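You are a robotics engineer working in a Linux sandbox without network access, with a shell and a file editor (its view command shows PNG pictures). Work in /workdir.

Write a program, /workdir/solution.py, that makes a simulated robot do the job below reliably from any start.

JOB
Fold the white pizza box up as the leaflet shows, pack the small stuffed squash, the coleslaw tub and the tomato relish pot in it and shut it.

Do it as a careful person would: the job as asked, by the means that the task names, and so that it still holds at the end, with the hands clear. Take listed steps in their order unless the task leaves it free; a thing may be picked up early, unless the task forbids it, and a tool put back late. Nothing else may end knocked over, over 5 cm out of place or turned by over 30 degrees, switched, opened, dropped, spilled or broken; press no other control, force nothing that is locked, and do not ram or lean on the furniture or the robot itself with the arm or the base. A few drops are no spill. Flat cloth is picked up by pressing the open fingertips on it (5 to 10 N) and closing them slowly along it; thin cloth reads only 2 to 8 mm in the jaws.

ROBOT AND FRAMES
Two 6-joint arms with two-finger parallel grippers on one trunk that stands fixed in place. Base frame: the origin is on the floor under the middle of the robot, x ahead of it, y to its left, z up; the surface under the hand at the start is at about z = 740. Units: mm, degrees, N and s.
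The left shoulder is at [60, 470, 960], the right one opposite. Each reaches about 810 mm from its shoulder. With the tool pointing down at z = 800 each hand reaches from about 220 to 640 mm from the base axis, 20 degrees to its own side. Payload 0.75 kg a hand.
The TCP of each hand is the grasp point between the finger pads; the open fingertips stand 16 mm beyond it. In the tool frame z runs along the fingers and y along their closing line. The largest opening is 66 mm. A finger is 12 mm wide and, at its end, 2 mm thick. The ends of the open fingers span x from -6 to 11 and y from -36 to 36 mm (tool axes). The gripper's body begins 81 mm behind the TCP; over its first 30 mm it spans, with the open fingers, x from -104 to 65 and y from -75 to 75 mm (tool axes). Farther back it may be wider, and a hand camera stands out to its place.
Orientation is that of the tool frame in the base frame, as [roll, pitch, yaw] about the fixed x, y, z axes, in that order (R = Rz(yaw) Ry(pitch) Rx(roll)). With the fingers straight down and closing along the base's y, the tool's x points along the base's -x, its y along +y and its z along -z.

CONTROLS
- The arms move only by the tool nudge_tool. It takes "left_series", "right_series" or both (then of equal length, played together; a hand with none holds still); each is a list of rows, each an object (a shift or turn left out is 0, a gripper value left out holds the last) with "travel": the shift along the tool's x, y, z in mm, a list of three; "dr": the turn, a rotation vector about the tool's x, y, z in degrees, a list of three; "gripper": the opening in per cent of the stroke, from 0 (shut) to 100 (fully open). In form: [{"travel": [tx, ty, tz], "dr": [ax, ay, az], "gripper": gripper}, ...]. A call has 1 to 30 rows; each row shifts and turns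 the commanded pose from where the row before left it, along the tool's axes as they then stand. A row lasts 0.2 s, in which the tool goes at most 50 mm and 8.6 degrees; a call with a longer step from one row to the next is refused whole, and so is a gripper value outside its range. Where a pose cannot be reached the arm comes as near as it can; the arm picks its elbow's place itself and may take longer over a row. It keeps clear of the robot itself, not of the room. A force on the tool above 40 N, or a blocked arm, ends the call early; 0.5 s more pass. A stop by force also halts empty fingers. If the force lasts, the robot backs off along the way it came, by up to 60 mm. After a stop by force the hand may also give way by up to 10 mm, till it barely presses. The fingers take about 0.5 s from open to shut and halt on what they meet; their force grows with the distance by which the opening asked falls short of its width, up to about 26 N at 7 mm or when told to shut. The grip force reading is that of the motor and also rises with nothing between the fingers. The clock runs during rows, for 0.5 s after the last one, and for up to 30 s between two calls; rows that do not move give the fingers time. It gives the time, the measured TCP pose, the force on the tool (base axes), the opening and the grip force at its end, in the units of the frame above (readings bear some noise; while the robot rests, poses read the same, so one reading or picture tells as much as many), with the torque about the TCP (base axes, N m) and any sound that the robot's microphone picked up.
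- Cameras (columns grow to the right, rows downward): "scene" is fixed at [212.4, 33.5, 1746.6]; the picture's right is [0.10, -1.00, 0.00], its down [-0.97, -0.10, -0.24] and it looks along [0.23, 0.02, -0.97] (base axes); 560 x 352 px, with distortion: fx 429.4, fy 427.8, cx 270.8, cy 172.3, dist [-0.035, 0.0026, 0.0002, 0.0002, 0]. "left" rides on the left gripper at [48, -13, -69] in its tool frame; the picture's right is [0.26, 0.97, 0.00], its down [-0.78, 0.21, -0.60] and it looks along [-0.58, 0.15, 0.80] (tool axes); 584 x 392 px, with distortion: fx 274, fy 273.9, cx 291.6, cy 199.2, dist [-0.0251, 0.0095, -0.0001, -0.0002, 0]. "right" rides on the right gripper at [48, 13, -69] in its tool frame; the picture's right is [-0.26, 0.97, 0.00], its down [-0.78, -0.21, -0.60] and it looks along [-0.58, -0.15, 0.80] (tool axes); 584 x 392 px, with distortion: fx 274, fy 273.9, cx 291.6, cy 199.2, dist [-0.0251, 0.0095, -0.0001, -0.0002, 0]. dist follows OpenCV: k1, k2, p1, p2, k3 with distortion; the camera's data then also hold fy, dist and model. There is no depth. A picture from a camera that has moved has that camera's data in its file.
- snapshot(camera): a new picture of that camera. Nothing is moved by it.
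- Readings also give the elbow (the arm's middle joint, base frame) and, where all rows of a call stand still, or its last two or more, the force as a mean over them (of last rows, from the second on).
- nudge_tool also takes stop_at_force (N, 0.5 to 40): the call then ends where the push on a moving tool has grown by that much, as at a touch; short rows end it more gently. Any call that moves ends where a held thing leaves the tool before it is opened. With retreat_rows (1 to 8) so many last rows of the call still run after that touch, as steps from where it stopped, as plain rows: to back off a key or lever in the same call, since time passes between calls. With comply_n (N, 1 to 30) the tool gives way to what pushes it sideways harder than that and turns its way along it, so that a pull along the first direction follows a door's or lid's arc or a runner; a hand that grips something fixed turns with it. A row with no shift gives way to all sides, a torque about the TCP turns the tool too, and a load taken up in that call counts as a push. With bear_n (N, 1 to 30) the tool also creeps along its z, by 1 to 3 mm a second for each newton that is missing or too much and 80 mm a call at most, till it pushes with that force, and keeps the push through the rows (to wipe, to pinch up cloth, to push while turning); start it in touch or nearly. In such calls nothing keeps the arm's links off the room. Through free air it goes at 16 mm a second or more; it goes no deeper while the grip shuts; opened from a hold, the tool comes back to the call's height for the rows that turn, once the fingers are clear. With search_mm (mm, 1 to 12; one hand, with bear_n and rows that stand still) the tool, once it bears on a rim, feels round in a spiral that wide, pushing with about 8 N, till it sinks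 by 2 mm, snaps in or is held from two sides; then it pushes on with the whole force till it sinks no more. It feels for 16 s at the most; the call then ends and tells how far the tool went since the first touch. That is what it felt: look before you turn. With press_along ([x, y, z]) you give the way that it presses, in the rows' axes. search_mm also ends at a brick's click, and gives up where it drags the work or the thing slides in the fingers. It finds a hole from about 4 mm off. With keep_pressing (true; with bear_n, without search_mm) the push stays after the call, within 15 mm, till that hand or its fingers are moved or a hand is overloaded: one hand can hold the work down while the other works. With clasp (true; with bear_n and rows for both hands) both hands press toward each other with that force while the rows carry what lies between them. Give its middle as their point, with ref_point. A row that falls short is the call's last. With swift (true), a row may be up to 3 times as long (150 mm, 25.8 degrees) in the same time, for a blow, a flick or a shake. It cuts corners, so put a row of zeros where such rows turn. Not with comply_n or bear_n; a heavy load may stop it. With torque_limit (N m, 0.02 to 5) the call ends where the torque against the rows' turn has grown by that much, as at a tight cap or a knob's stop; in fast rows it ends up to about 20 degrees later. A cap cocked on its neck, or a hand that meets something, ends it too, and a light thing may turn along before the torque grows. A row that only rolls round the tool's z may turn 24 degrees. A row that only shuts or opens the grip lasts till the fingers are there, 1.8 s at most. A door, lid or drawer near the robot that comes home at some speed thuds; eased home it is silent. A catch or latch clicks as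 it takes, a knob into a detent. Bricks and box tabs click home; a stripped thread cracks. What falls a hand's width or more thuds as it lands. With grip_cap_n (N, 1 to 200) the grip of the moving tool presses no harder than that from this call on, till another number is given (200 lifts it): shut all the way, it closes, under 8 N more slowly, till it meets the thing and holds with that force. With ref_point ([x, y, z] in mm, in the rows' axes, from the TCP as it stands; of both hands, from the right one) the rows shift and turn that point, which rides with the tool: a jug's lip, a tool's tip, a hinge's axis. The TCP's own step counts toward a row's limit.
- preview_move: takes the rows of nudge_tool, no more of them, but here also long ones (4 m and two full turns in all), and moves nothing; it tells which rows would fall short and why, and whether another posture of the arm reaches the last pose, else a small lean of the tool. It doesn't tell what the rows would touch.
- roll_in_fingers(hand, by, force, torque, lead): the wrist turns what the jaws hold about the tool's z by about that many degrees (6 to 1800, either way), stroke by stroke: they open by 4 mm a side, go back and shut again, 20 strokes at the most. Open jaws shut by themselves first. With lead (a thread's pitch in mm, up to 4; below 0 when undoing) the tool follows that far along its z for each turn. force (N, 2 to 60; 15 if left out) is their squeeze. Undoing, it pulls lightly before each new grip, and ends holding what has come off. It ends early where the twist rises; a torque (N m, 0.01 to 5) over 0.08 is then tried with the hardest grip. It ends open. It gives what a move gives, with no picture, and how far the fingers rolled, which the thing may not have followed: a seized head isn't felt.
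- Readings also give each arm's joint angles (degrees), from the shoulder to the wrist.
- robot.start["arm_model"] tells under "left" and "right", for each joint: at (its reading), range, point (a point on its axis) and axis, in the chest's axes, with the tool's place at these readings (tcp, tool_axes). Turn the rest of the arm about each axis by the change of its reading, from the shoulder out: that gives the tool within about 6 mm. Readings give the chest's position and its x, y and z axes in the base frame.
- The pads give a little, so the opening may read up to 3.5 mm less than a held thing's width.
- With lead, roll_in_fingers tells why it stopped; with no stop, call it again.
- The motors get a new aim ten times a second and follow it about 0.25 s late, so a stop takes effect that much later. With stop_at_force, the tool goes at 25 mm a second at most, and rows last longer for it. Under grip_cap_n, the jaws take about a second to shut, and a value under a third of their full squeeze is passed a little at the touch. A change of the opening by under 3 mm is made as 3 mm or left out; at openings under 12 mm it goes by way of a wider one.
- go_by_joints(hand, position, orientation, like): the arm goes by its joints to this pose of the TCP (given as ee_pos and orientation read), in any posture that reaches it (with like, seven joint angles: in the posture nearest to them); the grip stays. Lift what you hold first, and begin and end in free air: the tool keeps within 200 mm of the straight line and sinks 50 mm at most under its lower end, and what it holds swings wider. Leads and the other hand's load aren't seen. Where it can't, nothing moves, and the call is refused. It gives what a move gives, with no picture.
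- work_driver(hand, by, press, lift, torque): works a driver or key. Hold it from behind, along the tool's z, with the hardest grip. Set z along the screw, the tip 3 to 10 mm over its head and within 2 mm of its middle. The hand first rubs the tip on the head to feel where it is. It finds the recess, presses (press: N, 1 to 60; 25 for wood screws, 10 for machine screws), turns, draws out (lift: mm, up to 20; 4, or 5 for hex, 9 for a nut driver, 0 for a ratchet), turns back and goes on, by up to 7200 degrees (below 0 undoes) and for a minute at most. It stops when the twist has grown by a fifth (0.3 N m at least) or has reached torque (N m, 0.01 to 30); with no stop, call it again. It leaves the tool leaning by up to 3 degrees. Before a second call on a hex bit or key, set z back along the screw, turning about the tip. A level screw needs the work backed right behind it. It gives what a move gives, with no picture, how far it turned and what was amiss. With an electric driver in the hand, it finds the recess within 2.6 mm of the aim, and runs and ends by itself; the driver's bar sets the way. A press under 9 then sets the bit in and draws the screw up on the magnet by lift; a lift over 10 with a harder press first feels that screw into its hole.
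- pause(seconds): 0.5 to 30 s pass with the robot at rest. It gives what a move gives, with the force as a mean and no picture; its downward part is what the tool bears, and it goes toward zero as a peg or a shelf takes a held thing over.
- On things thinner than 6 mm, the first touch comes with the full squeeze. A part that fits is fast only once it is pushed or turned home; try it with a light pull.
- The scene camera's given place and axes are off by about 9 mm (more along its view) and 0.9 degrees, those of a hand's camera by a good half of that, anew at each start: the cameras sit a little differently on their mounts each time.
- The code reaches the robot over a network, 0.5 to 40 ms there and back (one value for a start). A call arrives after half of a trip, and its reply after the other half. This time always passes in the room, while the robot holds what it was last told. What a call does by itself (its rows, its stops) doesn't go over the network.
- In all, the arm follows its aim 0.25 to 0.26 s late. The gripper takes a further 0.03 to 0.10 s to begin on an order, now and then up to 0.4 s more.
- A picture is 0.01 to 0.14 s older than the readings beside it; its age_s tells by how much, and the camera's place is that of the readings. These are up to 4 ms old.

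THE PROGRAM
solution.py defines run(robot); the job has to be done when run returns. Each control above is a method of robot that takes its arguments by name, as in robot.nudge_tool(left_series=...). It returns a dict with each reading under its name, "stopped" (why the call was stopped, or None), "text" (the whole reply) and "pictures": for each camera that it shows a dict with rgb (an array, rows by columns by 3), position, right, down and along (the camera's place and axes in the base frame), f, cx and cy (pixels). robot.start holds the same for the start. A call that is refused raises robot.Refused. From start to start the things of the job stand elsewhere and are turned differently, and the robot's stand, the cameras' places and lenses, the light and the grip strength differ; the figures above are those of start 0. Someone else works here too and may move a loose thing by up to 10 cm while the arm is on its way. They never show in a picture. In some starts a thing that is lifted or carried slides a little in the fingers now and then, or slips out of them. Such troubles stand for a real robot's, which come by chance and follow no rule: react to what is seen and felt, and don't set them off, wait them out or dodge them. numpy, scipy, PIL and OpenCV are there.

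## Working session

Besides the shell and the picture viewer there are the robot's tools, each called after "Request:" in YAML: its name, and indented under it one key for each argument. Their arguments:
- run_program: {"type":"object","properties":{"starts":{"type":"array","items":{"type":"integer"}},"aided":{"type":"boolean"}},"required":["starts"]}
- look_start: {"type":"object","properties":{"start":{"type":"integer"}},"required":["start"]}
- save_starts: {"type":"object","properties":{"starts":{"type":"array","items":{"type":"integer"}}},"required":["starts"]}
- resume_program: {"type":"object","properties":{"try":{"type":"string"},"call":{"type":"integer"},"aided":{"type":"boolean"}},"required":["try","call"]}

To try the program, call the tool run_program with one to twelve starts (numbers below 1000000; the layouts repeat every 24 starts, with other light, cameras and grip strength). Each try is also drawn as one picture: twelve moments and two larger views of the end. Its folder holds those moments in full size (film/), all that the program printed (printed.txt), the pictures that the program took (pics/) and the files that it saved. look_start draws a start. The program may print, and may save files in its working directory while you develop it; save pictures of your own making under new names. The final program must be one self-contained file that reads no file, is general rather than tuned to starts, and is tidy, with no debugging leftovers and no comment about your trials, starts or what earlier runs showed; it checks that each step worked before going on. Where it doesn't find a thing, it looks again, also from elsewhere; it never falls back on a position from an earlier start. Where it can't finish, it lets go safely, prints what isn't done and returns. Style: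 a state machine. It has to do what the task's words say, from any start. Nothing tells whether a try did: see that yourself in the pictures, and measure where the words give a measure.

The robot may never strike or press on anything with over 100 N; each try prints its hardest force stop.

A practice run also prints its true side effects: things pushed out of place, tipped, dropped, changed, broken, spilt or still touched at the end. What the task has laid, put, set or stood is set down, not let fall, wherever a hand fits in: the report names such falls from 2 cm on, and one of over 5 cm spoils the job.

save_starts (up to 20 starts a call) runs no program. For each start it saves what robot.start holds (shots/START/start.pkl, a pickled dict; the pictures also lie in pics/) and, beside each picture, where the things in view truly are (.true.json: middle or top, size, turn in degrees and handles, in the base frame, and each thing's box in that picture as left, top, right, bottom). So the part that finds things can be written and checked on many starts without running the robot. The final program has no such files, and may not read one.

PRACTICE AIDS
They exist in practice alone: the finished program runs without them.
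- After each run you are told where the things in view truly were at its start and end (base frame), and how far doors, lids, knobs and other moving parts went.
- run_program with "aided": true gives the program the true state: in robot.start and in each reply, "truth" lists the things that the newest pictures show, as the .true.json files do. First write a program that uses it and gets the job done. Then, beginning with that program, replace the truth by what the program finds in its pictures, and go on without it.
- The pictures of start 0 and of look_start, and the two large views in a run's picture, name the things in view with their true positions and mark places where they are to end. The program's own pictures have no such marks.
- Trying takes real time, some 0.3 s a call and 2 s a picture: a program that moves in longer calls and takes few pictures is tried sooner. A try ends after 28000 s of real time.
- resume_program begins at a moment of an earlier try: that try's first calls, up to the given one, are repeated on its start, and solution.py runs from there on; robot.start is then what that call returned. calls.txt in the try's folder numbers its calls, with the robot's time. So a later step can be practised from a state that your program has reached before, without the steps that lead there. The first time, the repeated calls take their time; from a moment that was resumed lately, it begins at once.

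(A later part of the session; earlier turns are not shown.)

```bash
cd /workdir; cat src/g_fold.py
```

```text
# ---------------------------------------------------------------- folding

class Crease(NamedTuple):
    """How a panel is bent up. Card springs back by about half, so it is bent well past where it is to rest."""
    panel: int
    length: float
    places: tuple  # along the crease
    rest: float  # the least angle at which it has to stay
    goal: float  # of a stroke
    hold: float = 0
    sweep: tuple = ()  # goal, radius and hold of the stroke that folds a panel over once it stands
    beside: tuple = ()
    first: tuple = (30, 12)  # tilt and squeeze of the first stroke, in which only friction holds the edge
    squeeze: float = 9


FRONT_EARS = (NEAR_FRONT_EAR, FAR_FRONT_EAR)
SIDE_CREASES = [Crease(side, 48.6, (0, -45, 45), 79, 132, 0, (165, 30, 8), (EARS[sx, -1], EARS[sx, 1]))
                for sx, side in SIDES.items()]
# Squeezed harder, the roll buckles at the inner wall's crease instead.
ROLL_CREASE = Crease(TOP, 53, (-10, 15), 71, 135, 2, (150, 28, 3), (INNER, *FRONT_EARS), (44, 8), 8)
# The stroke that takes the front wall upright has to begin from well up.
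WALL_CREASE = Crease(FRONT, 51, (-10, 15), 25, 66, beside=(TOP, INNER, NEAR_SIDE, FAR_SIDE, *FRONT_EARS))
UPRIGHT_CREASE = WALL_CREASE._replace(rest=43, goal=86, hold=22)
LID_CREASES = [*(Crease(wing, 40.2, (0, -25, 25), 41, 88, 5) for wing in WINGS.values()),
               Crease(FLAP, 40.5, (0, -45, 45), 95, 125, 0, (178, 27, 3.5))]


class Stroke(Step):
    """The open fingers straddle a crease: the inner one holds the card down, the outer one takes the panel's edge up."""
    PRESS, STEEPEST, DEEPEST = 25, 47, 46
    ASIDE, LOW = 6, 20  # a panel that looks lower than this may be lying flat

    def __init__(self, crease, along, finger):
        panel = PANELS[crease.panel]
        self.crease, self.finger = crease, finger
        self.out, self.axis = panel.out, np.cross(panel.out, Z)
        self.middle = panel.crease + along * self.axis + Z * CARD / 2
        self.inset = 14  # of the inner fingertip, from the crease
        self.keys, self.spots = {1: [self.way(-7, OPEN, aside=self.ASIDE / 2)]}, [self.middle + self.out * (crease.length + 5)]
        self.inset = 40
        self.keys[1] += [self.way(0, OPEN, up=75), self.way(24, 50), self.way(self.STEEPEST, 40)]

    @classmethod
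    def options(cls, crease):
        return [cls(crease, along, finger) for along in crease.places for finger in (1, -1)]

    def way(self, tilt, width, press=0, up=0, aside=0, grip=None):
        return Way(self.middle + self.out * (aside - self.inset) + Z * up, turn(self.axis * tilt) @ frame(-Z, self.out * self.finger),
                   width, -self.finger, -Z * press - self.out * 2 * (press > 20), grip)

    def widest(self, rest):
        """The inset at which the outer finger just clears the edge of a panel at this angle."""
        return OPEN - self.crease.length * (1 if rest < self.LOW else cosd(rest) - .1 * sind(rest))

    def span(self, angle, tilt):
        """The opening with the panel at this angle and its edge on the outer finger, which tapers."""
        length, inset = self.crease.length, self.inset
        height = length * sind(angle - tilt) - inset * sind(tilt)
        return inset * cosd(tilt) + length * cosd(angle - tilt) - .1 * height + CARD / 2 * abs(sind(angle - tilt))

    def carried(self, rest, tilt):
        """The panel's angle if its edge stays where it first met the outer finger."""
        return tilt + np.degrees(np.arcsin(np.minimum(1, self.inset * sind(tilt) / self.crease.length + sind(rest))))

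    def carry_out(self, work):
        hand, crease = work.right, self.crease
        self.inset = min(self.widest(work.box.angles[crease.panel]) - 4, self.DEEPEST)
        work.approach(hand, self.way(0, OPEN, up=work.ceiling(), aside=self.ASIDE))
        level = self.land(work)
        rest = work.box.angles[crease.panel]
        if crease.sweep and rest > 52:
            reached = self.sweep(work, *crease.sweep)
            for ear in set(crease.beside) & set(EARS.values()) if crease in SIDE_CREASES else ():
                work.box = work.box.bent(ear, -9, 5)  # splayed by the floor
        else:
            reached = self.bend(work, rest, level)
        self.straighten(work, rest)
        work.expect(crease.panel, max(rest, .58 * (reached - 8)), crease.beside)
        work.withdraw(hand, [self.way(3, OPEN), self.way(3, OPEN, up=5, aside=-4),
                             self.way(0, OPEN, up=work.ceiling() + 10, aside=-4)], [crease.panel])
        if work.box.angles[crease.panel] < min(rest + 3, crease.rest):
            raise Setback("the card did not come up")

    def land(self, work):
        """Set the inner fingertip down and check where; returns the tilt at which the stroke begins."""
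        hand, aside = work.right, self.ASIDE
        for _ in range(3):
            rest = work.box.angles[self.crease.panel]
            self.inset = min(self.widest(rest) - 4, self.DEEPEST)
            if rest < self.LOW:
                work.home_in(hand, work.placed([self.way(-2, OPEN, up=16, aside=aside), self.way(-7, OPEN, up=11)]))
                level = self.rock(work)
            else:
                work.home_in(hand, work.placed([self.way(0, OPEN, up=10, aside=aside), self.way(0, OPEN, up=6)]))
                work.touch(hand, self.way(0, OPEN, 16))
                work.see(hand, [HELD])
                level = 0
            self.inset = (self.middle - work.box.local(hand.tip(-self.finger))) @ self.out
            if 4 < self.inset < self.widest(work.box.angles[self.crease.panel]) + 1 and (rest >= self.LOW or level < -.6):
                return self.load(work, level, rest < self.LOW)
            work.move(hand, work.placed([self.way(0, OPEN), self.way(0, OPEN, up=10)]))
            aside = 0
        raise Setback("the fingers do not come down across the crease")

    def rock(self, work):
        """Touch the table with the outer fingertip and the card with the inner; returns the tilt at which both touch."""
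        hand = work.right
        work.bear(hand, work.placed([self.way(-7, OPEN, up=5), self.way(-7, OPEN, 20, up=5)]))
        on_table = hand.joints
        work.bear(hand, work.placed([self.way(1, OPEN, 20)]))
        hand.raised(TABLE + CARD - hand.tip(-self.finger)[2])
        work.see(hand, [HELD])
        return np.degrees((hand.tip(self.finger, on_table)[2] - hand.tip(-self.finger)[2]) / OPEN)

    def tilt(self, work):
        along = work.right.pose()[1][:, 2] @ work.box.axes
        return atand(along @ self.out, -along[2])

    def load(self, work, level, flat):
        """Bear on the card, with the outer fingertip right down if the panel is flat; returns the tilt to ask for."""
        asked = level
        work.bear(work.right, work.placed([self.way(asked, OPEN, self.PRESS)]))
        for _ in range(2):
            if flat and self.tilt(work) > level + .4:
                asked -= min(self.tilt(work) - level, 1.5)
                work.bear(work.right, work.placed([self.way(asked, OPEN, self.PRESS)]))
        return asked

    def bend(self, work, rest, level):
        """Pinch the edge and lean inward about the inner fingertip; returns about how far the panel got."""
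        hand, goal = work.right, self.crease.goal
        steepest, squeeze = self.crease.first if rest < 7 else (self.STEEPEST, self.crease.squeeze)
        tilts, slack = np.arange(10, steepest + 1), np.clip(self.inset, 6, 11)
        top = tilts[min(np.searchsorted(self.carried(rest, tilts), goal), len(tilts) - 1)]
        ways = []
        for tilt in np.linspace(level, top, 10):
            angle = min(goal, self.carried(rest, tilt), tilt + max(45, rest + (goal - top - rest) * tilt / top))
            width = self.span(angle, tilt)
            ways.append(self.way(tilt, width - 2 * bool(ways), self.PRESS, grip=max(width - slack, self.span(goal, tilt) - 3)))
        work.bear(hand, work.placed(ways[:1] * 3), grip_cap_n=squeeze * (1 + .1 * min(work.setbacks, 2)))
        if rest < 7:  # the outer finger only gets to the edge while its tip comes off the table
            work.bear(hand, work.placed([self.way(level + more, ways[0].width - 2, self.PRESS, grip=ways[0].grip)
                                         for more in np.linspace(.5, 3, 6)]), each=6)
        went_on = work.bear(hand, work.placed(ways[1:4]))
        if rest < self.LOW and hand.squeeze < 2:
            return rest  # the edge has slipped from the finger
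        if not (went_on and work.bear(hand, work.placed(ways[4:]))):
            return (rest + angle) / 2
        if goal > 100 and angle > top + 42:
            widths = np.linspace(hand.opening, self.span(goal, top), 5)[[1, 2, 3, 4, 4]]
            work.move(hand, work.placed([self.way(top, width, self.PRESS) for width in widths]), swing=6, grip_cap_n=14)
            angle = goal
        if self.crease.hold and angle > goal - 10:
            work.wait(self.crease.hold)
        return angle

    def sweep(self, work, goal, radius, hold):
        """Fold a standing panel over with the outer fingertip on its face."""
        poses = [(15, 62), (28, 54)]
        for angle in np.linspace(110, goal, 6):
            out, up = self.inset + radius * cosd(angle) + 2.4 * sind(angle), radius * sind(angle) - 2.4 * cosd(angle) - 1.4
            poses.append((min(self.STEEPEST, atand(up, out)), np.hypot(out, up)))
        if work.bear(work.right, work.placed([self.way(*pose, self.PRESS - 2) for pose in poses]), grip_cap_n=200):
            work.wait(hold)
            work.move(work.right, work.placed([self.way(tilt, width + 3, 18) for tilt, width in poses[-2:0:-1]]))
        return goal

    def straighten(self, work, rest):
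        """Let the panel spring back and stand the hand upright again, still holding the card down."""
        hand = work.right
        top, width = max(self.tilt(work), 1), hand.opening
        ways = [self.way(top, width, 20, grip=width + 4)]
        for share in np.linspace(1, 0, int(top / 8) + 2)[1:]:
            ways.append(self.way(top * share, OPEN - max(0, 62 - width) * share ** (4 if rest < 7 else 1.4), 18))
        work.move(hand, work.placed(ways))


class WallStroke(Stroke):
    """The front wall is raised by its top corner. Once it is upright, the inner finger eases the roll back open a little."""
    STEEPEST, ASIDE = 45, 12

    def bend(self, work, rest, level):
        reached, hand = super().bend(work, rest, level), work.right
        for side in SIDES.values():
            work.box = work.box.bent(side, min(work.box.angles[side], 78), 5)  # the ears ride up on the wall
        if reached > 76:
            ways = work.placed([self.way(tilt, self.span(reached + 2 * (tilt < 20), tilt), self.PRESS)
                                for tilt in (40, 33, 26, 19, 12, 6, 3)])
            if work.bear(hand, ways[:4], each=2, grip_cap_n=10) and work.bear(hand, ways[4:], each=2, grip_cap_n=14):
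                work.wait(8)
            work.box = work.box.bent(TOP, 64, 5)
        return reached


class Orbit(Step):
    """One fingertip holds the floor down near a corner while the other goes round it and pushes the ear in, low down.

    Places are given from the corner: along the flat ear, inward, and with a lean that keeps the finger off the ear's top.
    """
    ANCHOR, PRESS, HOLD, REST, LEAST = (-30, 25), 23, 3, 66, 54
    PATH = [(12, -26, 6), (29, -4, 14), (30, 4, 14), (29, 12, 14), (25.5, 20, 12), (20, 26.5, 9), (12.5, 32, 6),
            (4, 35, 3), (-5.5, 36, 0), (-16, 33.5, 0)]
    BACK = [(-5.5, 36, 0), (4, 36, 0), (22, 25, 0)]

    def __init__(self, corner, finger):
        self.corner, self.finger = corner, finger
        self.keys = {1: [self.way(self.PATH[0], up=75)] + [self.way(place) for place in self.PATH[:2] + self.PATH[3::3]]}
        self.spots = [self.keys[1][1].point]

    @classmethod
    def options(cls, corner):
        return [cls(corner, finger) for finger in (1, -1)]

    def way(self, place, press=0, up=0):
        (sx, sy), (along, inward, leaning) = self.corner, place
        anchor = vec(sx * (SIDE_X - self.ANCHOR[1]), sy * (EAR_Y + self.ANCHOR[0]), CARD)
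        span = vec(-sx * (inward - self.ANCHOR[1]), sy * (along - self.ANCHOR[0]), 0)
        closing, onward = unit(span), sx * sy * np.cross(Z, unit(span))
        if np.cross(self.finger * closing, -Z) @ onward < 0:
            leaning *= 1.6
        axes = turn(np.cross(closing, Z) * 4.5) @ frame(onward * sind(leaning) - Z * cosd(leaning), self.finger * closing)
        return Way(anchor + Z * (up + 5 * sind(leaning)), axes, min(OPEN, norm(span)), -self.finger, -Z * press)

    def carry_out(self, work):
        hand, ear, first, last = work.right, EARS[self.corner], self.PATH[0], self.BACK[-1]
        work.approach(hand, self.way(first, up=work.ceiling()))
        work.home_in(hand, work.placed([self.way(first, up=8)]))
        work.touch(hand, self.way(first, 16))
        if work.move(hand, work.placed([self.way(place, self.PRESS) for place in self.PATH]), grip_cap_n=200):
            work.wait(self.HOLD)
        work.move(hand, work.placed([self.way(place, self.PRESS - 4) for place in self.BACK]))
        work.expect(ear, self.REST, [SIDES[self.corner[0]]])
        above = self.way(last, up=work.ceiling())
        work.withdraw(hand, [self.way(last), above, above._replace(width=OPEN)], [ear])


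class SecondOrbit(Orbit):
    """A back ear is folded almost onto its side, so that it stays square and the back wall can rise behind it."""
    ANCHOR, PRESS, HOLD, REST, LEAST = (-22, 63), 20, 2.5, 96, 87
    PATH = [(37, 32, 0), (24, 33, 0), (10, 35, 0), (-5, 35, 0), (-18, 32, 0), (-28, 27, 0), (-32, 24, 0)]
    BACK = [(-28, 27, 0), (-18, 32, 0), (-5, 35, 0), (10, 35, 0), (22, 33, 0)]


class Lock(Step):
    """Push the front wall upright, roll its inner wall over the ears and squeeze the tabs into their slots."""
    DRIFTS, REACH, ROLL = (0, 55, 105), 33, 8.2
    WIDE, CLOSE, STRIDE = 48, 36, 21  # openings

    def __init__(self, x, finger):
        self.x, self.finger = x, finger
        self.keys = {1: [self.way(122, 110, -20, OPEN), self.way(30, 50, -20, OPEN), self.way(20, 45, 34, 50),
                         self.way(25, 10, 12, 30)]}

    @classmethod
    def options(cls):
        return [cls(-10, 1), cls(10, -1)]

    def way(self, y, z, tilt, width, press=0, pull=0, outer=False, grip=None):
        """A waypoint of the inner fingertip, or of the outer one."""
        return Way(vec(self.x, y, z), about(0, tilt) @ frame(-Z, Y * self.finger), width,
                   self.finger if outer else -self.finger, -Z * press - Y * pull, grip)

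    def go(self, work, *ways, **options):
        return work.move(work.right, work.placed(ways), step=6, swing=6, **options)

    def where(self, work, outer=False):
        return work.box.local(work.right.tip(self.finger if outer else -self.finger))[1:]

    def carry_out(self, work):
        hand, work.heard = work.right, ""
        if front_stands(work.box):
            work.approach(hand, self.way(WALL_Y + 8, 110, 0, OPEN, outer=True))
            work.glide(hand, work.placed([self.way(WALL_Y + 8, 20, 0, OPEN, outer=True)]))
        else:
            work.approach(hand, self.way(*self.first_touch(work.box) + (13, 45), -20, OPEN))
            if not (self.push_up(work) and (self.roll_over(work) or self.free_ears(work) and self.roll_over(work))):
                self.give_up(work)
                return
        clicked = any(self.seat(work) for _ in range(3))
        work.box = work.box.moved(work.box.axes @ Y * (self.where(work, outer=True)[0] - WALL_Y - 5))
        rising = self.way(WALL_Y + 6, 110, 0, hand.opening, outer=True)
        if clicked:
            work.box = self.standing(work.box, 96.5, 1.5)
            work.withdraw(hand, [rising, rising._replace(width=OPEN)], [FRONT])
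        else:
            work.move(hand, work.placed([rising, rising._replace(width=OPEN)]), free=True)
            work.decide(hand, [self.standing(work.box, 100, 4), self.standing(work.box, 68, 8),
                               self.loose(work.box.moved(work.box.axes @ Y * -20), 25)])

    def give_up(self, work):
        """Let the walls spring back."""
        y, z = self.where(work)
        work.box = self.loose(work.box.moved(work.box.axes @ Y * (y - 52)), 4)
        work.withdraw(work.right, [self.way(52, z + 4, -15, OPEN), self.way(80, 85, -15, OPEN), self.way(95, 115, -10, OPEN)], [FRONT])

    @staticmethod
    def standing(box, inner, doubt):
        for panel in (FRONT, *SIDES.values(), *FRONT_EARS):
            box = box.bent(panel, 89.3, 1.5)
        return box.bent(TOP, 131 - inner / 2, doubt).bent(INNER, inner, doubt)

    @staticmethod
    def loose(box, inner):
        for panel, angle in (*((side, 86) for side in SIDES.values()), *((ear, 80) for ear in FRONT_EARS)):
            box = box.bent(panel, angle, 6)
        return box.bent(FRONT, 44, 12).bent(TOP, 72, 8).bent(INNER, inner, 3 + inner / 3)

    def first_touch(self, box):
        """A point of the inner wall that leaves the fingertip room to slide toward its edge."""
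        wall, inner = box.angles[FRONT], box.angles[[FRONT, TOP, INNER]].sum()
        return vec(WALL_Y + WALL * cosd(wall) + self.REACH * cosd(inner) + 2.4 * sind(inner),
                   CARD / 2 + WALL * sind(wall) + self.REACH * sind(inner) - 2.4 * cosd(inner))

    def push_up(self, work):
        """The inner fingertip draws the box along by the inner wall while it takes that down onto the ears.

        This raises the front wall, and the outer finger closes up behind it. Tells whether it came up far enough.
        """
        (y, z), wide, close = self.first_touch(work.box), self.WIDE, self.CLOSE
        work.home_in(work.right, work.placed([self.way(y + 11, z + 1, -20, wide)]), within=2.5)
        self.go(work, self.way(y - 2, z - 1, -20, wide), self.way(y - 29, z - 4, -20, wide, 1, 1), self.way(y - 48, 62, -20, wide, 2, 1),
                self.way(y - 67, 58, -17, wide, 3, 2), grip_cap_n=200)
        self.go(work, self.way(y - 76, 55, -15, close + 5, 4, 3), self.way(y - 84, 52.5, -12, close, 6, 3))
        self.go(work, self.way(y - 87, 52, -12, close, 12, 4))
        if self.where(work)[1] > 51:
            self.go(work, self.way(y - 94, 55, -12, close, 6, 4), self.way(y - 104, 51, -12, close, 14, 5))
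        return 34 < self.where(work)[1] < 53

    def roll_over(self, work):
        """The inner fingertip takes the inner wall down to the front wall; tells whether nothing was in the way."""
        hand = work.right
        y, z = self.where(work)
        hinge = y + hand.opening - self.ROLL
        hand.settle(-Z * np.clip(hand.force[2], 4, 18) - Y * 2)
        for slope, radius, tilt, press, slack in ((20, 29, -10, 12, 0), (30, 30, -5, 12, 0), (41, 32, 0, 12, 0),
                                                  (54, 34, 2, 12, 0), (67, 35, 3, 10, 0), (80, 33, 4, 7, -2)):
            inward, down = radius * cosd(slope) + 1.4 * sind(slope), radius * sind(slope) - 1.4 * cosd(slope)
            z = min(z, WALL + CARD / 2 - down)
            self.go(work, self.way(hinge - inward, z, tilt, self.ROLL + inward + slack, press, 2 * (slope < 35)), grip_cap_n=200)
            if work.overloaded or self.where(work)[1] > max(z + 3.5, 43):
                return False
        return True

    def free_ears(self, work):
        """Ears that the inner wall has dragged inward block it. The outer fingertip feels for the wall's top and holds it,
        while the inner one lets them spring back. Tells whether the wall stayed up.
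        """
        hand = work.right
        y, z = self.where(work)
        self.go(work, *(self.way(y, z, -12, width, 14, 2) for width in (hand.opening, 30, 26, 22, 22, 22)), grip_cap_n=4)
        (y, z), span = self.where(work), hand.opening
        if span < 24:
            return False
        hand.settle(hand.aim.push)
        over, onto = np.degrees((vec(58, 50.5) - z) / span)
        self.go(work, self.way(y, z, -12, span + 4, 14, 2, grip=span + 4), self.way(y, z, over, span + 4, 14, 2))
        self.go(work, *[self.way(y, z, over, span - 5, 14, 2)] * 2, self.way(y, z, onto, span - 5, 16, 2), grip_cap_n=200)
        y, z = self.where(work, outer=True)
        for ways in ([self.way(y, z, onto - 3, span - 5, 23, 6, True), self.way(y - 3, z, -12, span - 5, 23, 9, True)],
                     [self.way(y - 7, z, -17, self.STRIDE, 23, 9, True)] * 2):
            self.go(work, *ways)
            if self.where(work, outer=True)[1] < min(z - 3.5, 46.5):
                return False
        self.go(work, self.way(y - 7, z, 0, self.STRIDE, 21, 7, True), self.way(y - 7, z, 8, self.STRIDE, 17, 5, True))
        self.step_off(work)
        return True

    def step_off(self, work):
        """The inner fingertip takes the load over, near its crease, and the outer finger goes back behind the wall."""
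        y, z = self.where(work)
        work.right.settle(-Z * 17)
        self.go(work, self.way(y, z - 1, 20, self.STRIDE, 13, 1), self.way(y - 1, z - 1, 34, self.STRIDE, 9, 1))
        z += np.clip(z - 2 - self.where(work)[1], 0, 6) - 1
        self.go(work, self.way(y - 1, z, 34, self.STRIDE, 9, 1), *[self.way(y - 1, z, 34, self.WIDE, 9, 1)] * 2)
        self.go(work, self.way(y + 6, z, -12, self.WIDE, 9, 1))
        self.go(work, self.way(y + 5, z, -12, self.CLOSE, 9, 1))

    def seat(self, work):
        """The tabs jam on the floor short of their slots; rocking the squeezed wall walks them on.

        They sink in when the squeeze is eased; tells whether they were heard to.
        """
        hand, y = work.right, self.where(work, outer=True)[0]
        for tilts in ((5, 5, 5, 5), *[(13, 13, -5, -5, 5)] * 9):
            self.go(work, *(self.way(y, 20, tilt, 12, outer=True, grip=0) for tilt in tilts), grip_cap_n=200)
            if hand.opening < 9.4 or "click" in work.heard:
                break
        self.go(work, *[self.way(y, 13, 3, 12, outer=True, grip=0)] * 2)
        if "click" not in work.heard:
            self.go(work, *(self.way(y, z, 3, 12, outer=True, grip=0) for z in (16, 16, 14, 12, 11, 11)), grip_cap_n=7)
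        y, z = self.where(work, outer=True)
        self.go(work, *[self.way(y + 4, z, 3, 30 if hand.opening < 11.5 else 50, outer=True)] * 3)
        return "click" in work.heard
```

```bash
cd /workdir; cat src/f_work.py
```

```text
# ---------------------------------------------------------------- the workplace

# Doubts for a look: of the box's place and yaw, and of the camera's height and tilt.
HELD, NUDGED, LOST = (6, 2, .5, .5), (14, 4, 2, .5), (50, 14, 2, .5)
FROM_ABOVE = (14, 4, 10, 1), (110, 24, 10, 1)
ENOUGH, AMPLE = 25, 50  # mm to spare
BOARD = 10
TABLE_MIDDLE = vec(480, 40, TABLE)
# Places for a look at the box: heading from the arm's own, distance, height, tilt and roll.
VIEWPOINTS = ((30, 130, 170, -10, 0), (-30, 100, 170, -10, 0), (90, 100, 150, 0, 0), (40, 0, 95, 0, -35), (-50, 0, 95, 0, 35),
              (-90, 60, 150, 0, 0), (0, 160, 130, 15, 0), (30, 170, 140, 20, -20), (0, 130, 100, 25, 25),
              (-30, 170, 140, 20, 20), (-15, 130, 100, 25, -25), (0, 210, 180, 0, 0), (15, 220, 160, 5, -25))


class Step:
    """Something to do to the box. For planning it names its hands' key waypoints, by side, in the box's frame."""
    side = 1  # of the hand that begins
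    keys = more_keys = {}
    spots = ()  # where fingertips bear, which has to be on the table
    DRIFTS = (0,)  # of the box toward its back

    def margin(self, work, places):
        margins = [work.room.leeway(work.hands[side], ways, places) for side, ways in (*self.keys.items(), *self.more_keys.items())]
        if self.spots:
            margins.append(work.room.footing(self.spots, places) + 12)
        return np.min(margins, 0)


class Drag(Step):
    """Press on the middle of the flat blank and draw it over the table."""
    PRESS, STEERS = 9, False

    def __init__(self, heading, tilt=0):
        self.way, self.effort = Way(vec(0, -72, CARD), lean(heading, tilt)), 190 + 10 * tilt
        self.keys, self.spots = {1: [self.way]}, [self.way.point]

    def carry(self, work, path):
        hand = work.right
        work.approach(hand, self.way.shifted(Z * 80))
        work.glide(hand, work.placed([self.way.shifted(Z * 8)]))
        work.touch(hand, self.way._replace(push=-Z * self.PRESS))
        onward = unit(np.gradient([box.centre for box in path], axis=0) + 1e-6)
        work.move(hand, [self.way.placed(box)._replace(push=self.PRESS * (.45 * pull - Z)) for box, pull in zip(path, onward)], step=25)
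        work.box = path[-1]
        work.withdraw(hand, [self.way, self.way.shifted(Z * 80)])


class Slide(Step):
    """Pinch a wall that stands and steer the box by it."""
    STEERS = True

    def __init__(self, side, point, across):
        self.side, self.way, self.effort = side, Way(point, frame(-Z, across), 24), 130 if side > 0 else 500
        self.keys = {side: [self.way, self.way.shifted(Z * 60)]}

    def carry(self, work, path):
        hand, above = work.hands[self.side], self.way.shifted(Z * 60)._replace(width=OPEN)
        pinched = self.way._replace(width=4, grip=0)
        work.approach(hand, above)
        work.home_in(hand, work.placed([self.way.shifted(Z * 34)]), within=2.5)
        work.glide(hand, work.placed([self.way]))
        work.move(hand, work.placed([pinched] * 3), grip_cap_n=200)
        if 1 < hand.opening < 12:
            work.move(hand, [pinched.shifted(Z).placed(box) for box in path], step=25)
            work.box = path[-1]
        work.withdraw(hand, [self.way.shifted(Z)] * 2 + [self.way.shifted(Z * 34), above])


class Workplace(Body):
    """The robot together with what it knows of the box and the room."""

    def __init__(self, robot):
        super().__init__(robot)
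        self.box = Box(vec(420, -150, TABLE), 0)
        self.room = self.scene_camera = None
        self.setbacks = 0  # in a row; each leads to another of the options for a step
        self.items, self.packed = {}, {}  # foods on the table, and in the box and its frame
        self.vacated, self.misses = [], []  # where packed foods stood, and false sightings

    # -- seeing

    def scene_view(self, picture):
        given = vec(*picture["position"]), squared_up(np.array([picture[k] for k in ("right", "down", "along")]).T)
        return View(picture, *(self.scene_camera or given), self.box.centre)

    @staticmethod
    def hand_view(hand, picture, joints=None):
        (tcp, axes), (eye, lens) = hand.pose(joints), hand.camera
        return View(picture, tcp + axes @ eye, axes @ lens, tcp)

    def fit(self, view, doubts, shapes=()):
        """The best fit to a view of the box as it is known, or of the shapes that it may have; None without a good one.

        The search widens until a fit is convincing. After setbacks a fainter one will do.
        """
        shapes = [shape._replace(doubts=np.maximum(shape.doubts, np.where(CARRIED @ np.abs(shape.angles) > 8, 2, .7)))
                  for shape in shapes or [self.box]]
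        fits, lenience = [], .03 * np.clip(self.setbacks - 1, 0, 3)
        for doubt in doubts:
            fits += (fit for fit in (locate(view, shape, doubt) for shape in shapes) if fit.good(lenience))
            if any(fit.share > .75 for fit in fits):
                break
        return max(fits, key=lambda fit: fit.score, default=None)

    def see(self, hand, doubts=(NUDGED, LOST), shapes=()):
        """Bring the box, and the hand's height and tilt, up to date from its camera; tells whether that worked."""
        view = self.hand_view(hand, self.picture(hand.name))
        fit = self.fit(view, doubts, shapes)
        if fit:
            self.box = fit.box
            hand.raised(fit.view.pivot[2] - view.pivot[2])
            hand.twist = fit.view.axes @ view.axes.T @ hand.twist
        return fit

    def align(self, hand, shapes):
        """Make a hand agree with the other one about where the box is."""
        known = self.box
        if self.see(hand, shapes=shapes):
            tcp = hand.pose()[0]
            apart = known.at(*self.box.local(tcp)) - tcp
            if norm(apart) > 15 + 5 * self.setbacks:
                raise Setback("the box was not where it had been")
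            hand.amends, hand.twist = hand.amends + apart, known.axes @ self.box.axes.T @ hand.twist
            self.box = self.box._replace(centre=known.centre, yaw=known.yaw)

    def decide(self, hand, shapes):
        """Of the shapes that the box may now have, take the one that the pictures bear out best."""
        self.box = shapes[0]
        for way in [None, *itertools.islice(self.viewpoints(hand, max(map(self.ceiling, shapes))), 3)]:
            if way:
                self.travel(hand, way, max(map(self.ceiling, shapes)))
            best = self.fit(self.hand_view(hand, self.picture(hand.name)), [NUDGED], shapes)
            if best and best.share > .72 and best.score > 25:
                self.box = best.box
                return
        self.find(hand)

    def see_from_above(self):
        """Look for the box with the fixed camera, with both hands out of the way."""
        self.park(self.hands.values(), self.ceiling())
        picture = self.picture("scene")
        return self.fit(self.scene_view(picture), FROM_ABOVE), picture

    def moved_meanwhile(self):
        """Glance at the box from above, with the hands where they are; tells whether it is somewhere else now."""
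        fit = self.fit(self.scene_view(self.picture("scene")), FROM_ABOVE)
        moved = fit and fit.share > .7 and (norm(fit.box.centre - self.box.centre) > 12 or abs(fit.box.yaw - self.box.yaw) > 6)
        if moved:
            self.box = self.box._replace(centre=fit.box.centre, yaw=fit.box.yaw)
        return moved

    def viewpoints(self, hand, top=0):
        """Waypoints from which a hand sees the box from different sides, with its wrist in different postures."""
        target = self.box.at(0, -30, 0)
        bearing, top = atand(*(target - SHOULDER[hand.side])[1::-1]), max(top, self.ceiling())
        for swing, back, height, tilt, roll in VIEWPOINTS:
            heading = bearing + swing * hand.side
            ahead = vec(cosd(heading), sind(heading), 0)
            way = Way(target - back * ahead + Z * max(height, top + 10), turn(ahead * roll * hand.side) @ lean(heading, tilt))
            clear = self.room is None or self.room.clearance(hull_of(way)).min() > 15
            if clear and hand.spare(way.tcp()[None], way.axes[None]) > 8 and way.point[0] > PLATFORM_FRONT + 50:
                yield way

    def find(self, hand, unsure=()):
        """Look for the box from other viewpoints, then from above, until it is found and these creases are known."""
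        for way in itertools.islice(self.viewpoints(hand), 3):
            self.travel(hand, way, self.ceiling())
            if self.see(hand) and all(self.box.doubts[panel] < 4 for panel in unsure):
                return
        fit = self.see_from_above()[0]
        if not fit:
            self.box = self.box._replace(doubts=np.where(self.box.angles > 5, np.maximum(self.box.doubts, 8), 2))
            raise Setback("the box is not to be seen")
        self.box = fit.box

    def spot(self, hand, item):
        """Look for a food with a hand's camera near where it stood, and note where it stands."""
        view = self.hand_view(hand, self.picture(hand.name))
        seen = self.seek(view, item.food, item.foot, 120)
        if item.food.oblong and seen.score > 0:
            seen = Spotter(view, item.food).rolled(seen)
        confirms = item.score > .9 and norm((seen.foot - item.foot)[:2]) < 8
        return self.note(view, seen._replace(score=seen.score + .25 * confirms))

    def seek(self, view, food, near=TABLE_MIDDLE, reach=400):
        """The likeliest place of a food, other than where another one stands or where it was sought in vain."""
        taken = ([self.box.at(*item.foot) for other, item in self.packed.items() if other != food]
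                 + [item.foot for other, item in self.items.items() if other != food])
        return Spotter(view, food).best(vec(*near[:2], TABLE + BOARD), reach, self.misses + taken, self.box)

    def note(self, view, item):
        """Take a likely sighting as known, standing in the box, on the bare table or on the board."""
        if item.score < item.food.likely:
            return None
        around = view.pixels(item.seated(TABLE).foot + Spotter.ROUND * (item.food.width / 2 + 12))
        bare = np.mean(view.sample(view.green, around[None]) > .55) > .4
        self.items[item.food] = item.seated(TABLE + (CARD if self.box.holds(item.foot) else 0 if bare else BOARD))
        return self.items[item.food]

    def lose(self, food):
        self.items.pop(food, None)

    def doubt(self, item):
        """Take a sighting to have been false, and look afresh for all the food."""
        self.items, self.misses = {}, self.misses + [item.foot]

    def check_packing(self):
        """From above, a food that shows better elsewhere than in its place is not packed after all."""
        self.park(self.hands.values(), self.ceiling())
        view = self.scene_view(self.picture("scene"))
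        for food, packed in list(self.packed.items()):
            item, in_place = self.seek(view, food), self.seek(view, food, self.box.at(*packed.foot), 24)
            if not self.box.holds(item.foot) and item.score > in_place.score + .15 and self.note(view, item):
                del self.packed[food]

    def find_food(self, foods):
        """Look for these foods from above, then with the hands' cameras across the table."""
        self.park(self.hands.values(), self.ceiling())
        view = self.scene_view(self.picture("scene"))
        for food in foods:
            self.note(view, self.seek(view, food))
        for side, heading, far in ((-1, -50, 370), (-1, -25, 370), (-1, -40, 270), (-1, -65, 450), (1, 55, 400), (1, 25, 370)):
            if all(food in self.items for food in foods):
                return
            hand, ahead = self.hands[side], vec(cosd(heading), sind(heading), 0)
            self.park([self.hands[-side]], self.ceiling())
            self.travel(hand, Way(SHOULDER[side] + far * ahead + Z * 30, lean(heading, -10)), 250)
            view = self.hand_view(hand, self.picture(hand.name))
            for food in foods:
                if food not in self.items:
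                    self.note(view, self.seek(view, food, SHOULDER[side] + (far + 110) * ahead, 260))
        if any(food not in self.items for food in foods):
            self.misses = []
            raise Setback("some of the food is not to be seen")

    # -- calibration

    def survey(self):
        """Find the blank, calibrate the right arm and the fixed camera on it, and map the table."""
        self.scene_camera = None
        before = self.see_from_above()[0]
        if not before:
            self.box = self.box.moved(self.box.axes @ vec(0, 40, 0))
            self.find(self.right)
            raise Setback("the box is not to be seen from above")
        self.box = before.box
        views = self.calibrate(self.right) + [self.look_behind()]
        known, self.box = self.box, before.box
        after, picture = self.see_from_above()
        if not after or norm(after.box.centre - before.box.centre) > 6:
            raise Setback("the box was moved")
        view, self.box = after.view.carried(after.box, known), known
        self.scene_camera = view.eye, view.axes
        self.room = Room(known, views + [view, self.scene_view(self.robot.start["pictures"]["scene"])])

    def look_behind(self):
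        """A view of the table beyond the lid, where the fixed camera's picture may end."""
        hand, target = self.right, self.box.at(30, -480, 0)
        heading = np.clip(atand(*(target - SHOULDER[1])[1::-1]), -50, 0)
        self.travel(hand, Way(target + vec(-130 * cosd(heading), -130 * sind(heading), 250), lean(heading, -10)), 200)
        return self.hand_view(hand, self.picture(hand.name))

    def calibrate(self, hand):
        """Find a camera's mount and its arm's joint offsets from pictures of the box. Returns their views."""
        shots = []
        for way in itertools.islice(self.viewpoints(hand), 6):
            self.travel(hand, way, max(self.ceiling(), 95))
            shots.append((hand.joints, self.picture(hand.name)))
        agreed, camera = max((camera_mount(hand.side, picture) for _, picture in shots),
                             key=lambda result: result[0], default=(0, None))
        if agreed < .7:
            raise Setback(f"the {hand.name} fingers are not to be made out")
        hand.camera, sightings = camera, []
        for joints, picture in shots:
            view = self.hand_view(hand, picture, joints)
            expected = self.box._replace(doubts=np.minimum(self.box.doubts, 1.5))
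            fit = max((locate(view.nudged(0, tilt), expected, (16, 3, 6, 3))
                       for tilt in itertools.product((-4, 0, 4), repeat=2)), key=lambda fit: fit.score)
            fit = refine(fit.view, fit.box._replace(angles=expected.angles, doubts=expected.doubts / 2), fit.box,
                         (30, 10, 30, 10), (4, 3, 2))
            if fit.good(.1):
                sightings.append((joints, fit))
        box, sightings = hand.calibrate(sightings, self.box, known=self.room is not None)
        if not box:
            self.park(self.hands.values(), self.ceiling())
            self.moved_meanwhile()
            raise Setback(f"the {hand.name} camera does not show the box well enough")
        self.box = box
        return [fit.view.carried(fit.box, box) for _, fit in sightings]

    # -- working at the box

    def placed(self, ways):
        return [way.placed(self.box) for way in ways]

    def enlist(self, side):
        """Have a hand calibrated, and the other one out of its way."""
        self.park([self.hands[-side]], self.ceiling())
        if not self.hands[side].calibrated:
            self.calibrate(self.hands[side])

    def ceiling(self, box=None):
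        """A height at which the fingertips pass over the box and the food."""
        return max(75, outline_of(box or self.box)[:, 2].max() + 22)

    def approach(self, hand, way, shapes=()):
        """Take a hand to a waypoint over the box and look there."""
        aimed = way.placed(self.box)
        self.travel(hand, aimed, self.ceiling())
        if not self.see(hand, shapes=shapes):
            self.find(hand)
            self.travel(hand, aimed, self.ceiling())
        if norm(way.placed(self.box).point - aimed.point) > 22:
            raise Setback("the box was not where it had been")

    def withdraw(self, hand, ways, bent=()):
        """Leave the box along the waypoints and look at what has become of it, and of these creases."""
        ways = self.placed(ways)
        if not self.move(hand, ways + ways[-1:], free=True):
            self.glide(hand, ways[-1:] * 2)
        if not self.see(hand) or any(self.box.doubts[panel] > 4 for panel in bent):
            self.find(hand, bent)

    def expect(self, panel, angle, beside=()):
        """Allow for a crease having been bent to rest at about this angle, or less, and for its neighbours yielding."""
        before = self.box.angles[panel]
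        self.box = self.box.bent(panel, (before + 3 * angle) / 4, 4 + .4 * abs(angle - before))
        for other in beside:
            self.box = self.box.bent(other, self.box.angles[other], 5)

    def touch(self, hand, way):
        """Press a fingertip on the card at a waypoint, which tells the hand's true height."""
        way = way.placed(self.box)
        self.move(hand, [way._replace(push=NOWHERE), way])
        hand.raised(way.point[2] - hand.tip(way.finger)[2])

    # -- planning

    def margins(self, options, places):
        return np.array([step.margin(self, places) for step in options])

    def scope(self, options, places):
        """The options' margins, with room for the box itself to drift."""
        berths = [self.room.berth(self.box, places, drift) + (2 if drift else 14) for drift in options[0].DRIFTS]
        return np.minimum(self.margins(options, places), np.min(berths, 0))

    def choose(self, tasks, later=()):
        """A step that has room for one of the tasks, each a list of options. The box is moved if there is none."""
        for _ in range(4):
            margins = [self.scope(options, Places.of(self.box))[:, 0] for options in tasks]
            best = max(margin.max() for margin in margins)
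            if best >= ENOUGH or not self.make_room(tasks, later, best):
                break
        if best < 0:
            return None
        options, margin = next(pair for pair in zip(tasks, margins) if pair[1].max() >= min(best, ENOUGH))
        ranked = [index for index in np.argsort(-np.minimum(margin, AMPLE), kind="stable") if margin[index] >= min(best, ENOUGH)]
        return options[ranked[self.setbacks % len(ranked)]]

    def make_do(self):
        """Ask for less room from now on, for the box and for the hands."""
        self.room.give = min(self.room.give + 5, 15)
        for hand in self.hands.values():
            hand.caution = max(hand.caution - 2, 0)

    def carriers(self):
        """The ways in which the box can be moved in its present shape."""
        angles = self.box.angles
        walls = [(vec(sx * (SIDE_X + 27 * cosd(angles[side])), y, 28), X) for sx, side in SIDES.items()
                 if angles[side] > 65 for y in ((40,) if angles[BACK] > 15 else (0, -40, 40))]
        if front_locked(self.box):
            walls += [(vec(x, WALL_Y - 3, 28), Y) for x in (-10, -55)]
        slides = [Slide(side, point, across * way_round) for side in self.hands for point, across in walls for way_round in (1, -1)]
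        return slides + [Drag(heading) for heading in (90, 0, -90) if angles[BACK] < 15] + [Drag(45, 33)] * (not walls)

    def make_room(self, tasks, later, margin):
        """Move the box toward where the tasks have more room than this margin; tells whether there is such a place."""
        carriers = self.carriers()
        places = Places.around(self.box, any(carrier.STEERS for carrier in carriers))
        berth = self.room.berth(self.box, places)
        passable = berth > min(0, berth[0] - 3)
        places, berth = places.some(passable), berth[passable]
        count = len(berth)
        effort, previous = self.roads(carriers, places, berth)
        now, afterwards = ([np.clip(self.scope(options, places).max(0), -20, AMPLE) for options in group]
                           for group in (tasks, later))
        best = np.max(now, 0)
        remote = np.maximum(norm((places.centres - (400, -170, TABLE)) * (1.5, 1, 1)) - 130, 0)
        worth = (2 * best + .3 * sum(now) + .25 * sum(afterwards) + .5 * np.minimum(berth, 30)
                 - .035 * effort[:count] - .12 * remote)
        worth[(best < max(margin, 0) + 6) | (berth < 0)] = -np.inf
        if not np.isfinite(worth.max()):
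            return False
        nodes = [worth.argmax()]
        while previous[nodes[0]] > 0:
            nodes.insert(0, previous[nodes[0]])
        leg = places.some(np.array(list(itertools.takewhile(lambda node: node >= count, nodes))) % count)
        for values in (*leg, *leg):
            values[1:-1] = (values[:-2] + values[1:-1] + values[2:]) / 3
        carrier = carriers[nodes[0] // count - 1]
        self.enlist(carrier.side)
        carrier.carry(self, [self.box._replace(centre=centre, yaw=yaw) for centre, yaw in zip(*leg)])
        return True

    def roads(self, carriers, places, berth):
        """The least effort to get the box to each place, and the way there. Each carrier adds a layer of nodes."""
        count, (a, b, apart) = len(places.yaws), places.neighbours()
        links = []
        for layer, (carrier, margin) in enumerate(zip(carriers, self.margins(carriers, places)), 1):
            strain, held = 1 + np.clip(30 - margin, 0, 25) / 10 + np.clip(12 - berth, 0, 12) / 6, np.flatnonzero(margin > 8)
            road = (margin[a] > 8) & (margin[b] > 8) & (carrier.STEERS | (np.abs(places.yaws[a] - places.yaws[b]) < 1))
            links += [(held, held + layer * count, carrier.effort + 30 * strain[held]),
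                      (a[road] + layer * count, b[road] + layer * count, 1 + (apart * (strain[a] + strain[b]) / 2)[road])]
        first, second, effort = map(np.concatenate, zip(*links))
        graph = csr_matrix((effort, (first, second)), shape=(count * (len(carriers) + 1),) * 2)
        return csgraph.dijkstra(graph, directed=False, indices=0, return_predecessors=True)
```

```bash
cd /workdir; cat src/j_main.py; cat src/c_card.py | head -120
```

```text
# ---------------------------------------------------------------- the job

class Job:
    """The state machine. A state looks at what is left to do, does one piece of it and names the state that follows."""

    PATIENCE = 28

    def __init__(self, robot):
        self.work, self.visits = Workplace(robot), collections.Counter()

    def run(self, state="survey"):
        while state != "done":
            self.visits[state] += 1
            if self.visits[state] > self.PATIENCE:
                print(f"Not done: the job got no further than '{state.replace('_', ' ')}'.")
                break
            try:
                state = getattr(self, state)()
                self.work.setbacks = 0
            except (Setback, self.work.robot.Refused, ValueError, cv2.error) as trouble:
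                print(f"{state.replace('_', ' ')}: {trouble}")
                self.visits[state] += 1
                self.work.setbacks += 1
                self.work.let_go()

    def step(self, tasks, later=()):
        """Carry out a step for one of the tasks; tells whether there was any."""
        if tasks:
            step = self.work.choose(tasks, later)
            if not step:
                self.work.make_do()
                raise Setback("there is no room to work at the box")
            self.work.enlist(step.side)
            step.carry_out(self.work)
        return bool(tasks)

    def strokes(self, creases, kind=Stroke):
        """Tasks for the creases that do not stand yet, the most advanced first."""
        angles = self.work.box.angles
        return [kind.options(crease) for crease in sorted(creases, key=lambda crease: -angles[crease.panel])
                if angles[crease.panel] + angles[INNER] * (crease.panel == TOP) < crease.rest]

    def orbits(self, kind, corners):
        return [kind.options(corner) for corner in corners if self.work.box.angles[EARS[corner]] < kind.LEAST]

    def locked(self):
        """The front wall looks locked, and its tabs were heard to go in or have had many tries to."""
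        return front_locked(self.work.box) and ("click" in self.work.heard or self.visits["lock_front"] > 6)

    def survey(self):
        self.work.survey()
        return "raise_sides"

    def raise_sides(self):
        return "raise_sides" if self.step(self.strokes(SIDE_CREASES), self.orbits(Orbit, EARS)) else "turn_ears"

    def turn_ears(self):
        return "turn_ears" if self.step(self.orbits(Orbit, EARS), [Lock.options()]) else "crease_roll"

    def crease_roll(self):
        return "crease_roll" if self.step(self.strokes([ROLL_CREASE]), [Lock.options()]) else "raise_front"

    def raise_front(self):
        return "raise_front" if self.step(self.strokes([WALL_CREASE], WallStroke), [Lock.options()]) else "set_front"

    def set_front(self):
        self.step([WallStroke.options(UPRIGHT_CREASE)], [Lock.options()])
        return "lock_front" if self.work.box.angles[FRONT] > UPRIGHT_CREASE.rest else "raise_front"

    def lock_front(self):
        if not self.locked():
            self.step([Lock.options()])
        return "square_ears" if self.locked() else "lock_front" if front_stands(self.work.box) else "raise_front"

    def square_ears(self):
        tasks = self.orbits(SecondOrbit, [(-1, -1), (1, -1)])
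        return "square_ears" if self.step(tasks, self.strokes(LID_CREASES)) else "bend_flaps"

    def bend_flaps(self):
        later = [RaiseLid.options(self.work.box)]
        return "bend_flaps" if self.step(self.strokes(LID_CREASES), later) else "raise_lid"

    def raise_lid(self):
        if lid_angle(self.work.box) > 62:
            return "pack"
        self.step([RaiseLid.options(self.work.box)])
        return "raise_lid"

    def pack(self):
        work = self.work
        left = [food for food in FOODS if food not in work.packed]
        if not left:
            work.check_packing()
            return "tuck_lid" if len(work.packed) == len(FOODS) else "pack"
        if any(food not in work.items for food in left):
            work.find_food([food for food in left if food not in work.items])
        tasks = [task for task in (Pack.options(work, work.items[food]) for food in left) if task]
        steps = (work.choose([task], tasks[index + 1:]) for index, task in enumerate(tasks))
        step = next(filter(None, steps), None) or Fetch.option(work, work.items[left[0]])
        if not step:
            work.doubt(work.items[left[0]])
            raise Setback(f"the {left[0].name} is out of reach")
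        work.enlist(step.side)
        step.carry_out(work)
        return "pack"

    def tuck_lid(self):
        if lid_tucked(self.work.box):
            return "press_lid"
        self.step([[Clasp(self.work.box)]])
        return "tuck_lid"

    def press_lid(self):
        if not lid_tucked(self.work.box):
            return "tuck_lid"
        self.step([Press.options()])
        return "clear_hands" if lid_angle(self.work.box) > 174 else "press_lid"

    def clear_hands(self):
        self.work.park(self.work.hands.values(), self.work.ceiling())
        print("The box is folded, packed and shut.")
        return "done"


def run(robot):
    Job(robot).run()


# ---------------------------------------------------------------- the box

CARD = 2.8
SIDE_X, WALL_Y, EAR_Y, WALL = 101.5, 86.6, 83.3, 49.0
LID_X, LID_LENGTH = 97.3, 163.1
(BASE, NEAR_SIDE, FAR_SIDE, NEAR_FRONT_EAR, FAR_FRONT_EAR, NEAR_BACK_EAR, FAR_BACK_EAR,
 FRONT, TOP, INNER, BACK, LID, NEAR_WING, FAR_WING, FLAP) = range(15)
SIDES = {-1: NEAR_SIDE, 1: FAR_SIDE}
WINGS = {-1: NEAR_WING, 1: FAR_WING}
EARS = {(-1, 1): NEAR_FRONT_EAR, (1, 1): FAR_FRONT_EAR, (-1, -1): NEAR_BACK_EAR, (1, -1): FAR_BACK_EAR}


class Panel(NamedTuple):
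    """A panel of the flat blank: x points away from the robot and y to the front wall."""
    parent: int
    crease: np.ndarray
    out: np.ndarray
    outline: np.ndarray


def blank():
    def panel(parent, crease, out, outline, sx=1):
        flip = vec(sx, 1, 1)
        return Panel(parent, vec(*crease, CARD / 2) * flip, out * flip, (np.array(outline) * flip[:2])[::sx])

    def strip(near, near_y, far, far_y):
        return [(near, near_y), (far, far_y), (-far, far_y), (-near, near_y)]

    def pair(parent, crease, out, outline):
        return [panel(parent[sx] if isinstance(parent, dict) else parent, crease, out, outline, sx)
                for sx in (-1, 1)]

    return [
        panel(BASE, (0, 0), X, strip(SIDE_X, -WALL_Y, SIDE_X, WALL_Y)),
        *pair(BASE, (SIDE_X, 0), X, [(SIDE_X, -EAR_Y), (150.1, -EAR_Y), (150.1, EAR_Y), (SIDE_X, EAR_Y)]),
        *pair(SIDES, (126, EAR_Y), Y, [(104.4, EAR_Y), (148.2, EAR_Y), (148.2, 122), (138.2, 142.4), (104.4, 142.4)]),
        *pair(SIDES, (126, -EAR_Y), -Y,
              [(104.4, -140.1), (138.3, -140.1), (148.2, -120), (148.2, -EAR_Y), (104.4, -EAR_Y)]),
        panel(BASE, (0, WALL_Y), Y, strip(SIDE_X, WALL_Y, SIDE_X, 135.6)),
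        panel(FRONT, (0, 135.6), Y, strip(98.5, 135.6, 98.1, 142.4)),
        panel(TOP, (0, 142.4), Y, strip(98.1, 142.4, 95.7, 188.6)),
        panel(BASE, (0, -WALL_Y), -Y, strip(SIDE_X, -135.6, SIDE_X, -WALL_Y)),
        panel(BACK, (0, -135.6), -Y, strip(LID_X, -298.7, LID_X, -135.6)),
        *pair(LID, (LID_X, -232), X, [(LID_X, -292), (137.5, -276), (137.5, -186.5), (128.5, -169.5), (121, -158),
                                      (113, -149.5), (105, -144.5), (LID_X, -142.6)]),
        panel(LID, (0, -298.7), -Y, strip(80.4, -339.2, 92, -298.7))]


PANELS = blank()
TABS = [np.array([(39, 188.6), (73, 188.6), (73, 191.5), (39, 191.5)])[::sx] * (sx, 1) for sx in (-1, 1)]
SLOTS = [np.array([(38, 77), (38, 81.5), (74, 81.5), (74, 77)])[::sx] * (sx, 1) for sx in (-1, 1)]


def carried_by():
    """Which panels (rows) each crease (columns) carries."""
    table = np.eye(len(PANELS))
    for index, panel in enumerate(PANELS):
        table[index] = np.maximum(table[index], table[panel.parent])
    table[:, BASE] = 0
    return table


CARRIED = carried_by()


class Box(NamedTuple):
    """Where the box lies, how far each crease is bent, and how well that is known."""
    centre: np.ndarray
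    yaw: float
    angles: np.ndarray = np.zeros(len(PANELS))
    doubts: np.ndarray = np.full(len(PANELS), .7)

    @property
    def axes(self):
        return about(2, self.yaw)

    def at(self, *point):
        return self.centre + self.axes @ vec(*point)

    def local(self, point):
        return (point - self.centre) @ self.axes

    def holds(self, point):
        return np.all(np.abs(self.local(point)[:2]) < (SIDE_X, WALL_Y))

    def bent(self, panel, angle, doubt):
        angles, doubts = self.angles.copy(), self.doubts.copy()
        angles[panel], doubts[panel] = angle, doubt
        return self._replace(angles=angles, doubts=doubts)

    def moved(self, shift, spin=0, pivot=None):
        pivot = self.centre if pivot is None else vec(*pivot[:2], TABLE)
        centre = pivot + about(2, spin) @ (self.centre - pivot) + vec(*shift[:2], 0)
        return self._replace(centre=centre, yaw=self.yaw + spin)

    def frames(self):
        """Origin and axes that take each panel from the flat blank to where it is."""
        bends = turn(np.cross([panel.out for panel in PANELS], Z) * self.angles[:, None])
        origins, axes = [self.centre], [self.axes]
        for panel, bend in zip(PANELS[1:], bends[1:]):
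            origins.append(origins[panel.parent] + axes[panel.parent] @ (panel.crease - bend @ panel.crease))
            axes.append(axes[panel.parent] @ bend)
        return np.array(origins), np.array(axes)


def front_stands(box):
    return box.angles[FRONT] > 80


def front_locked(box):
    return box.angles[[FRONT, TOP, INNER]].sum() > 255


def lid_angle(box):
    return box.angles[BACK] + box.angles[LID]


def lid_tucked(box):
```

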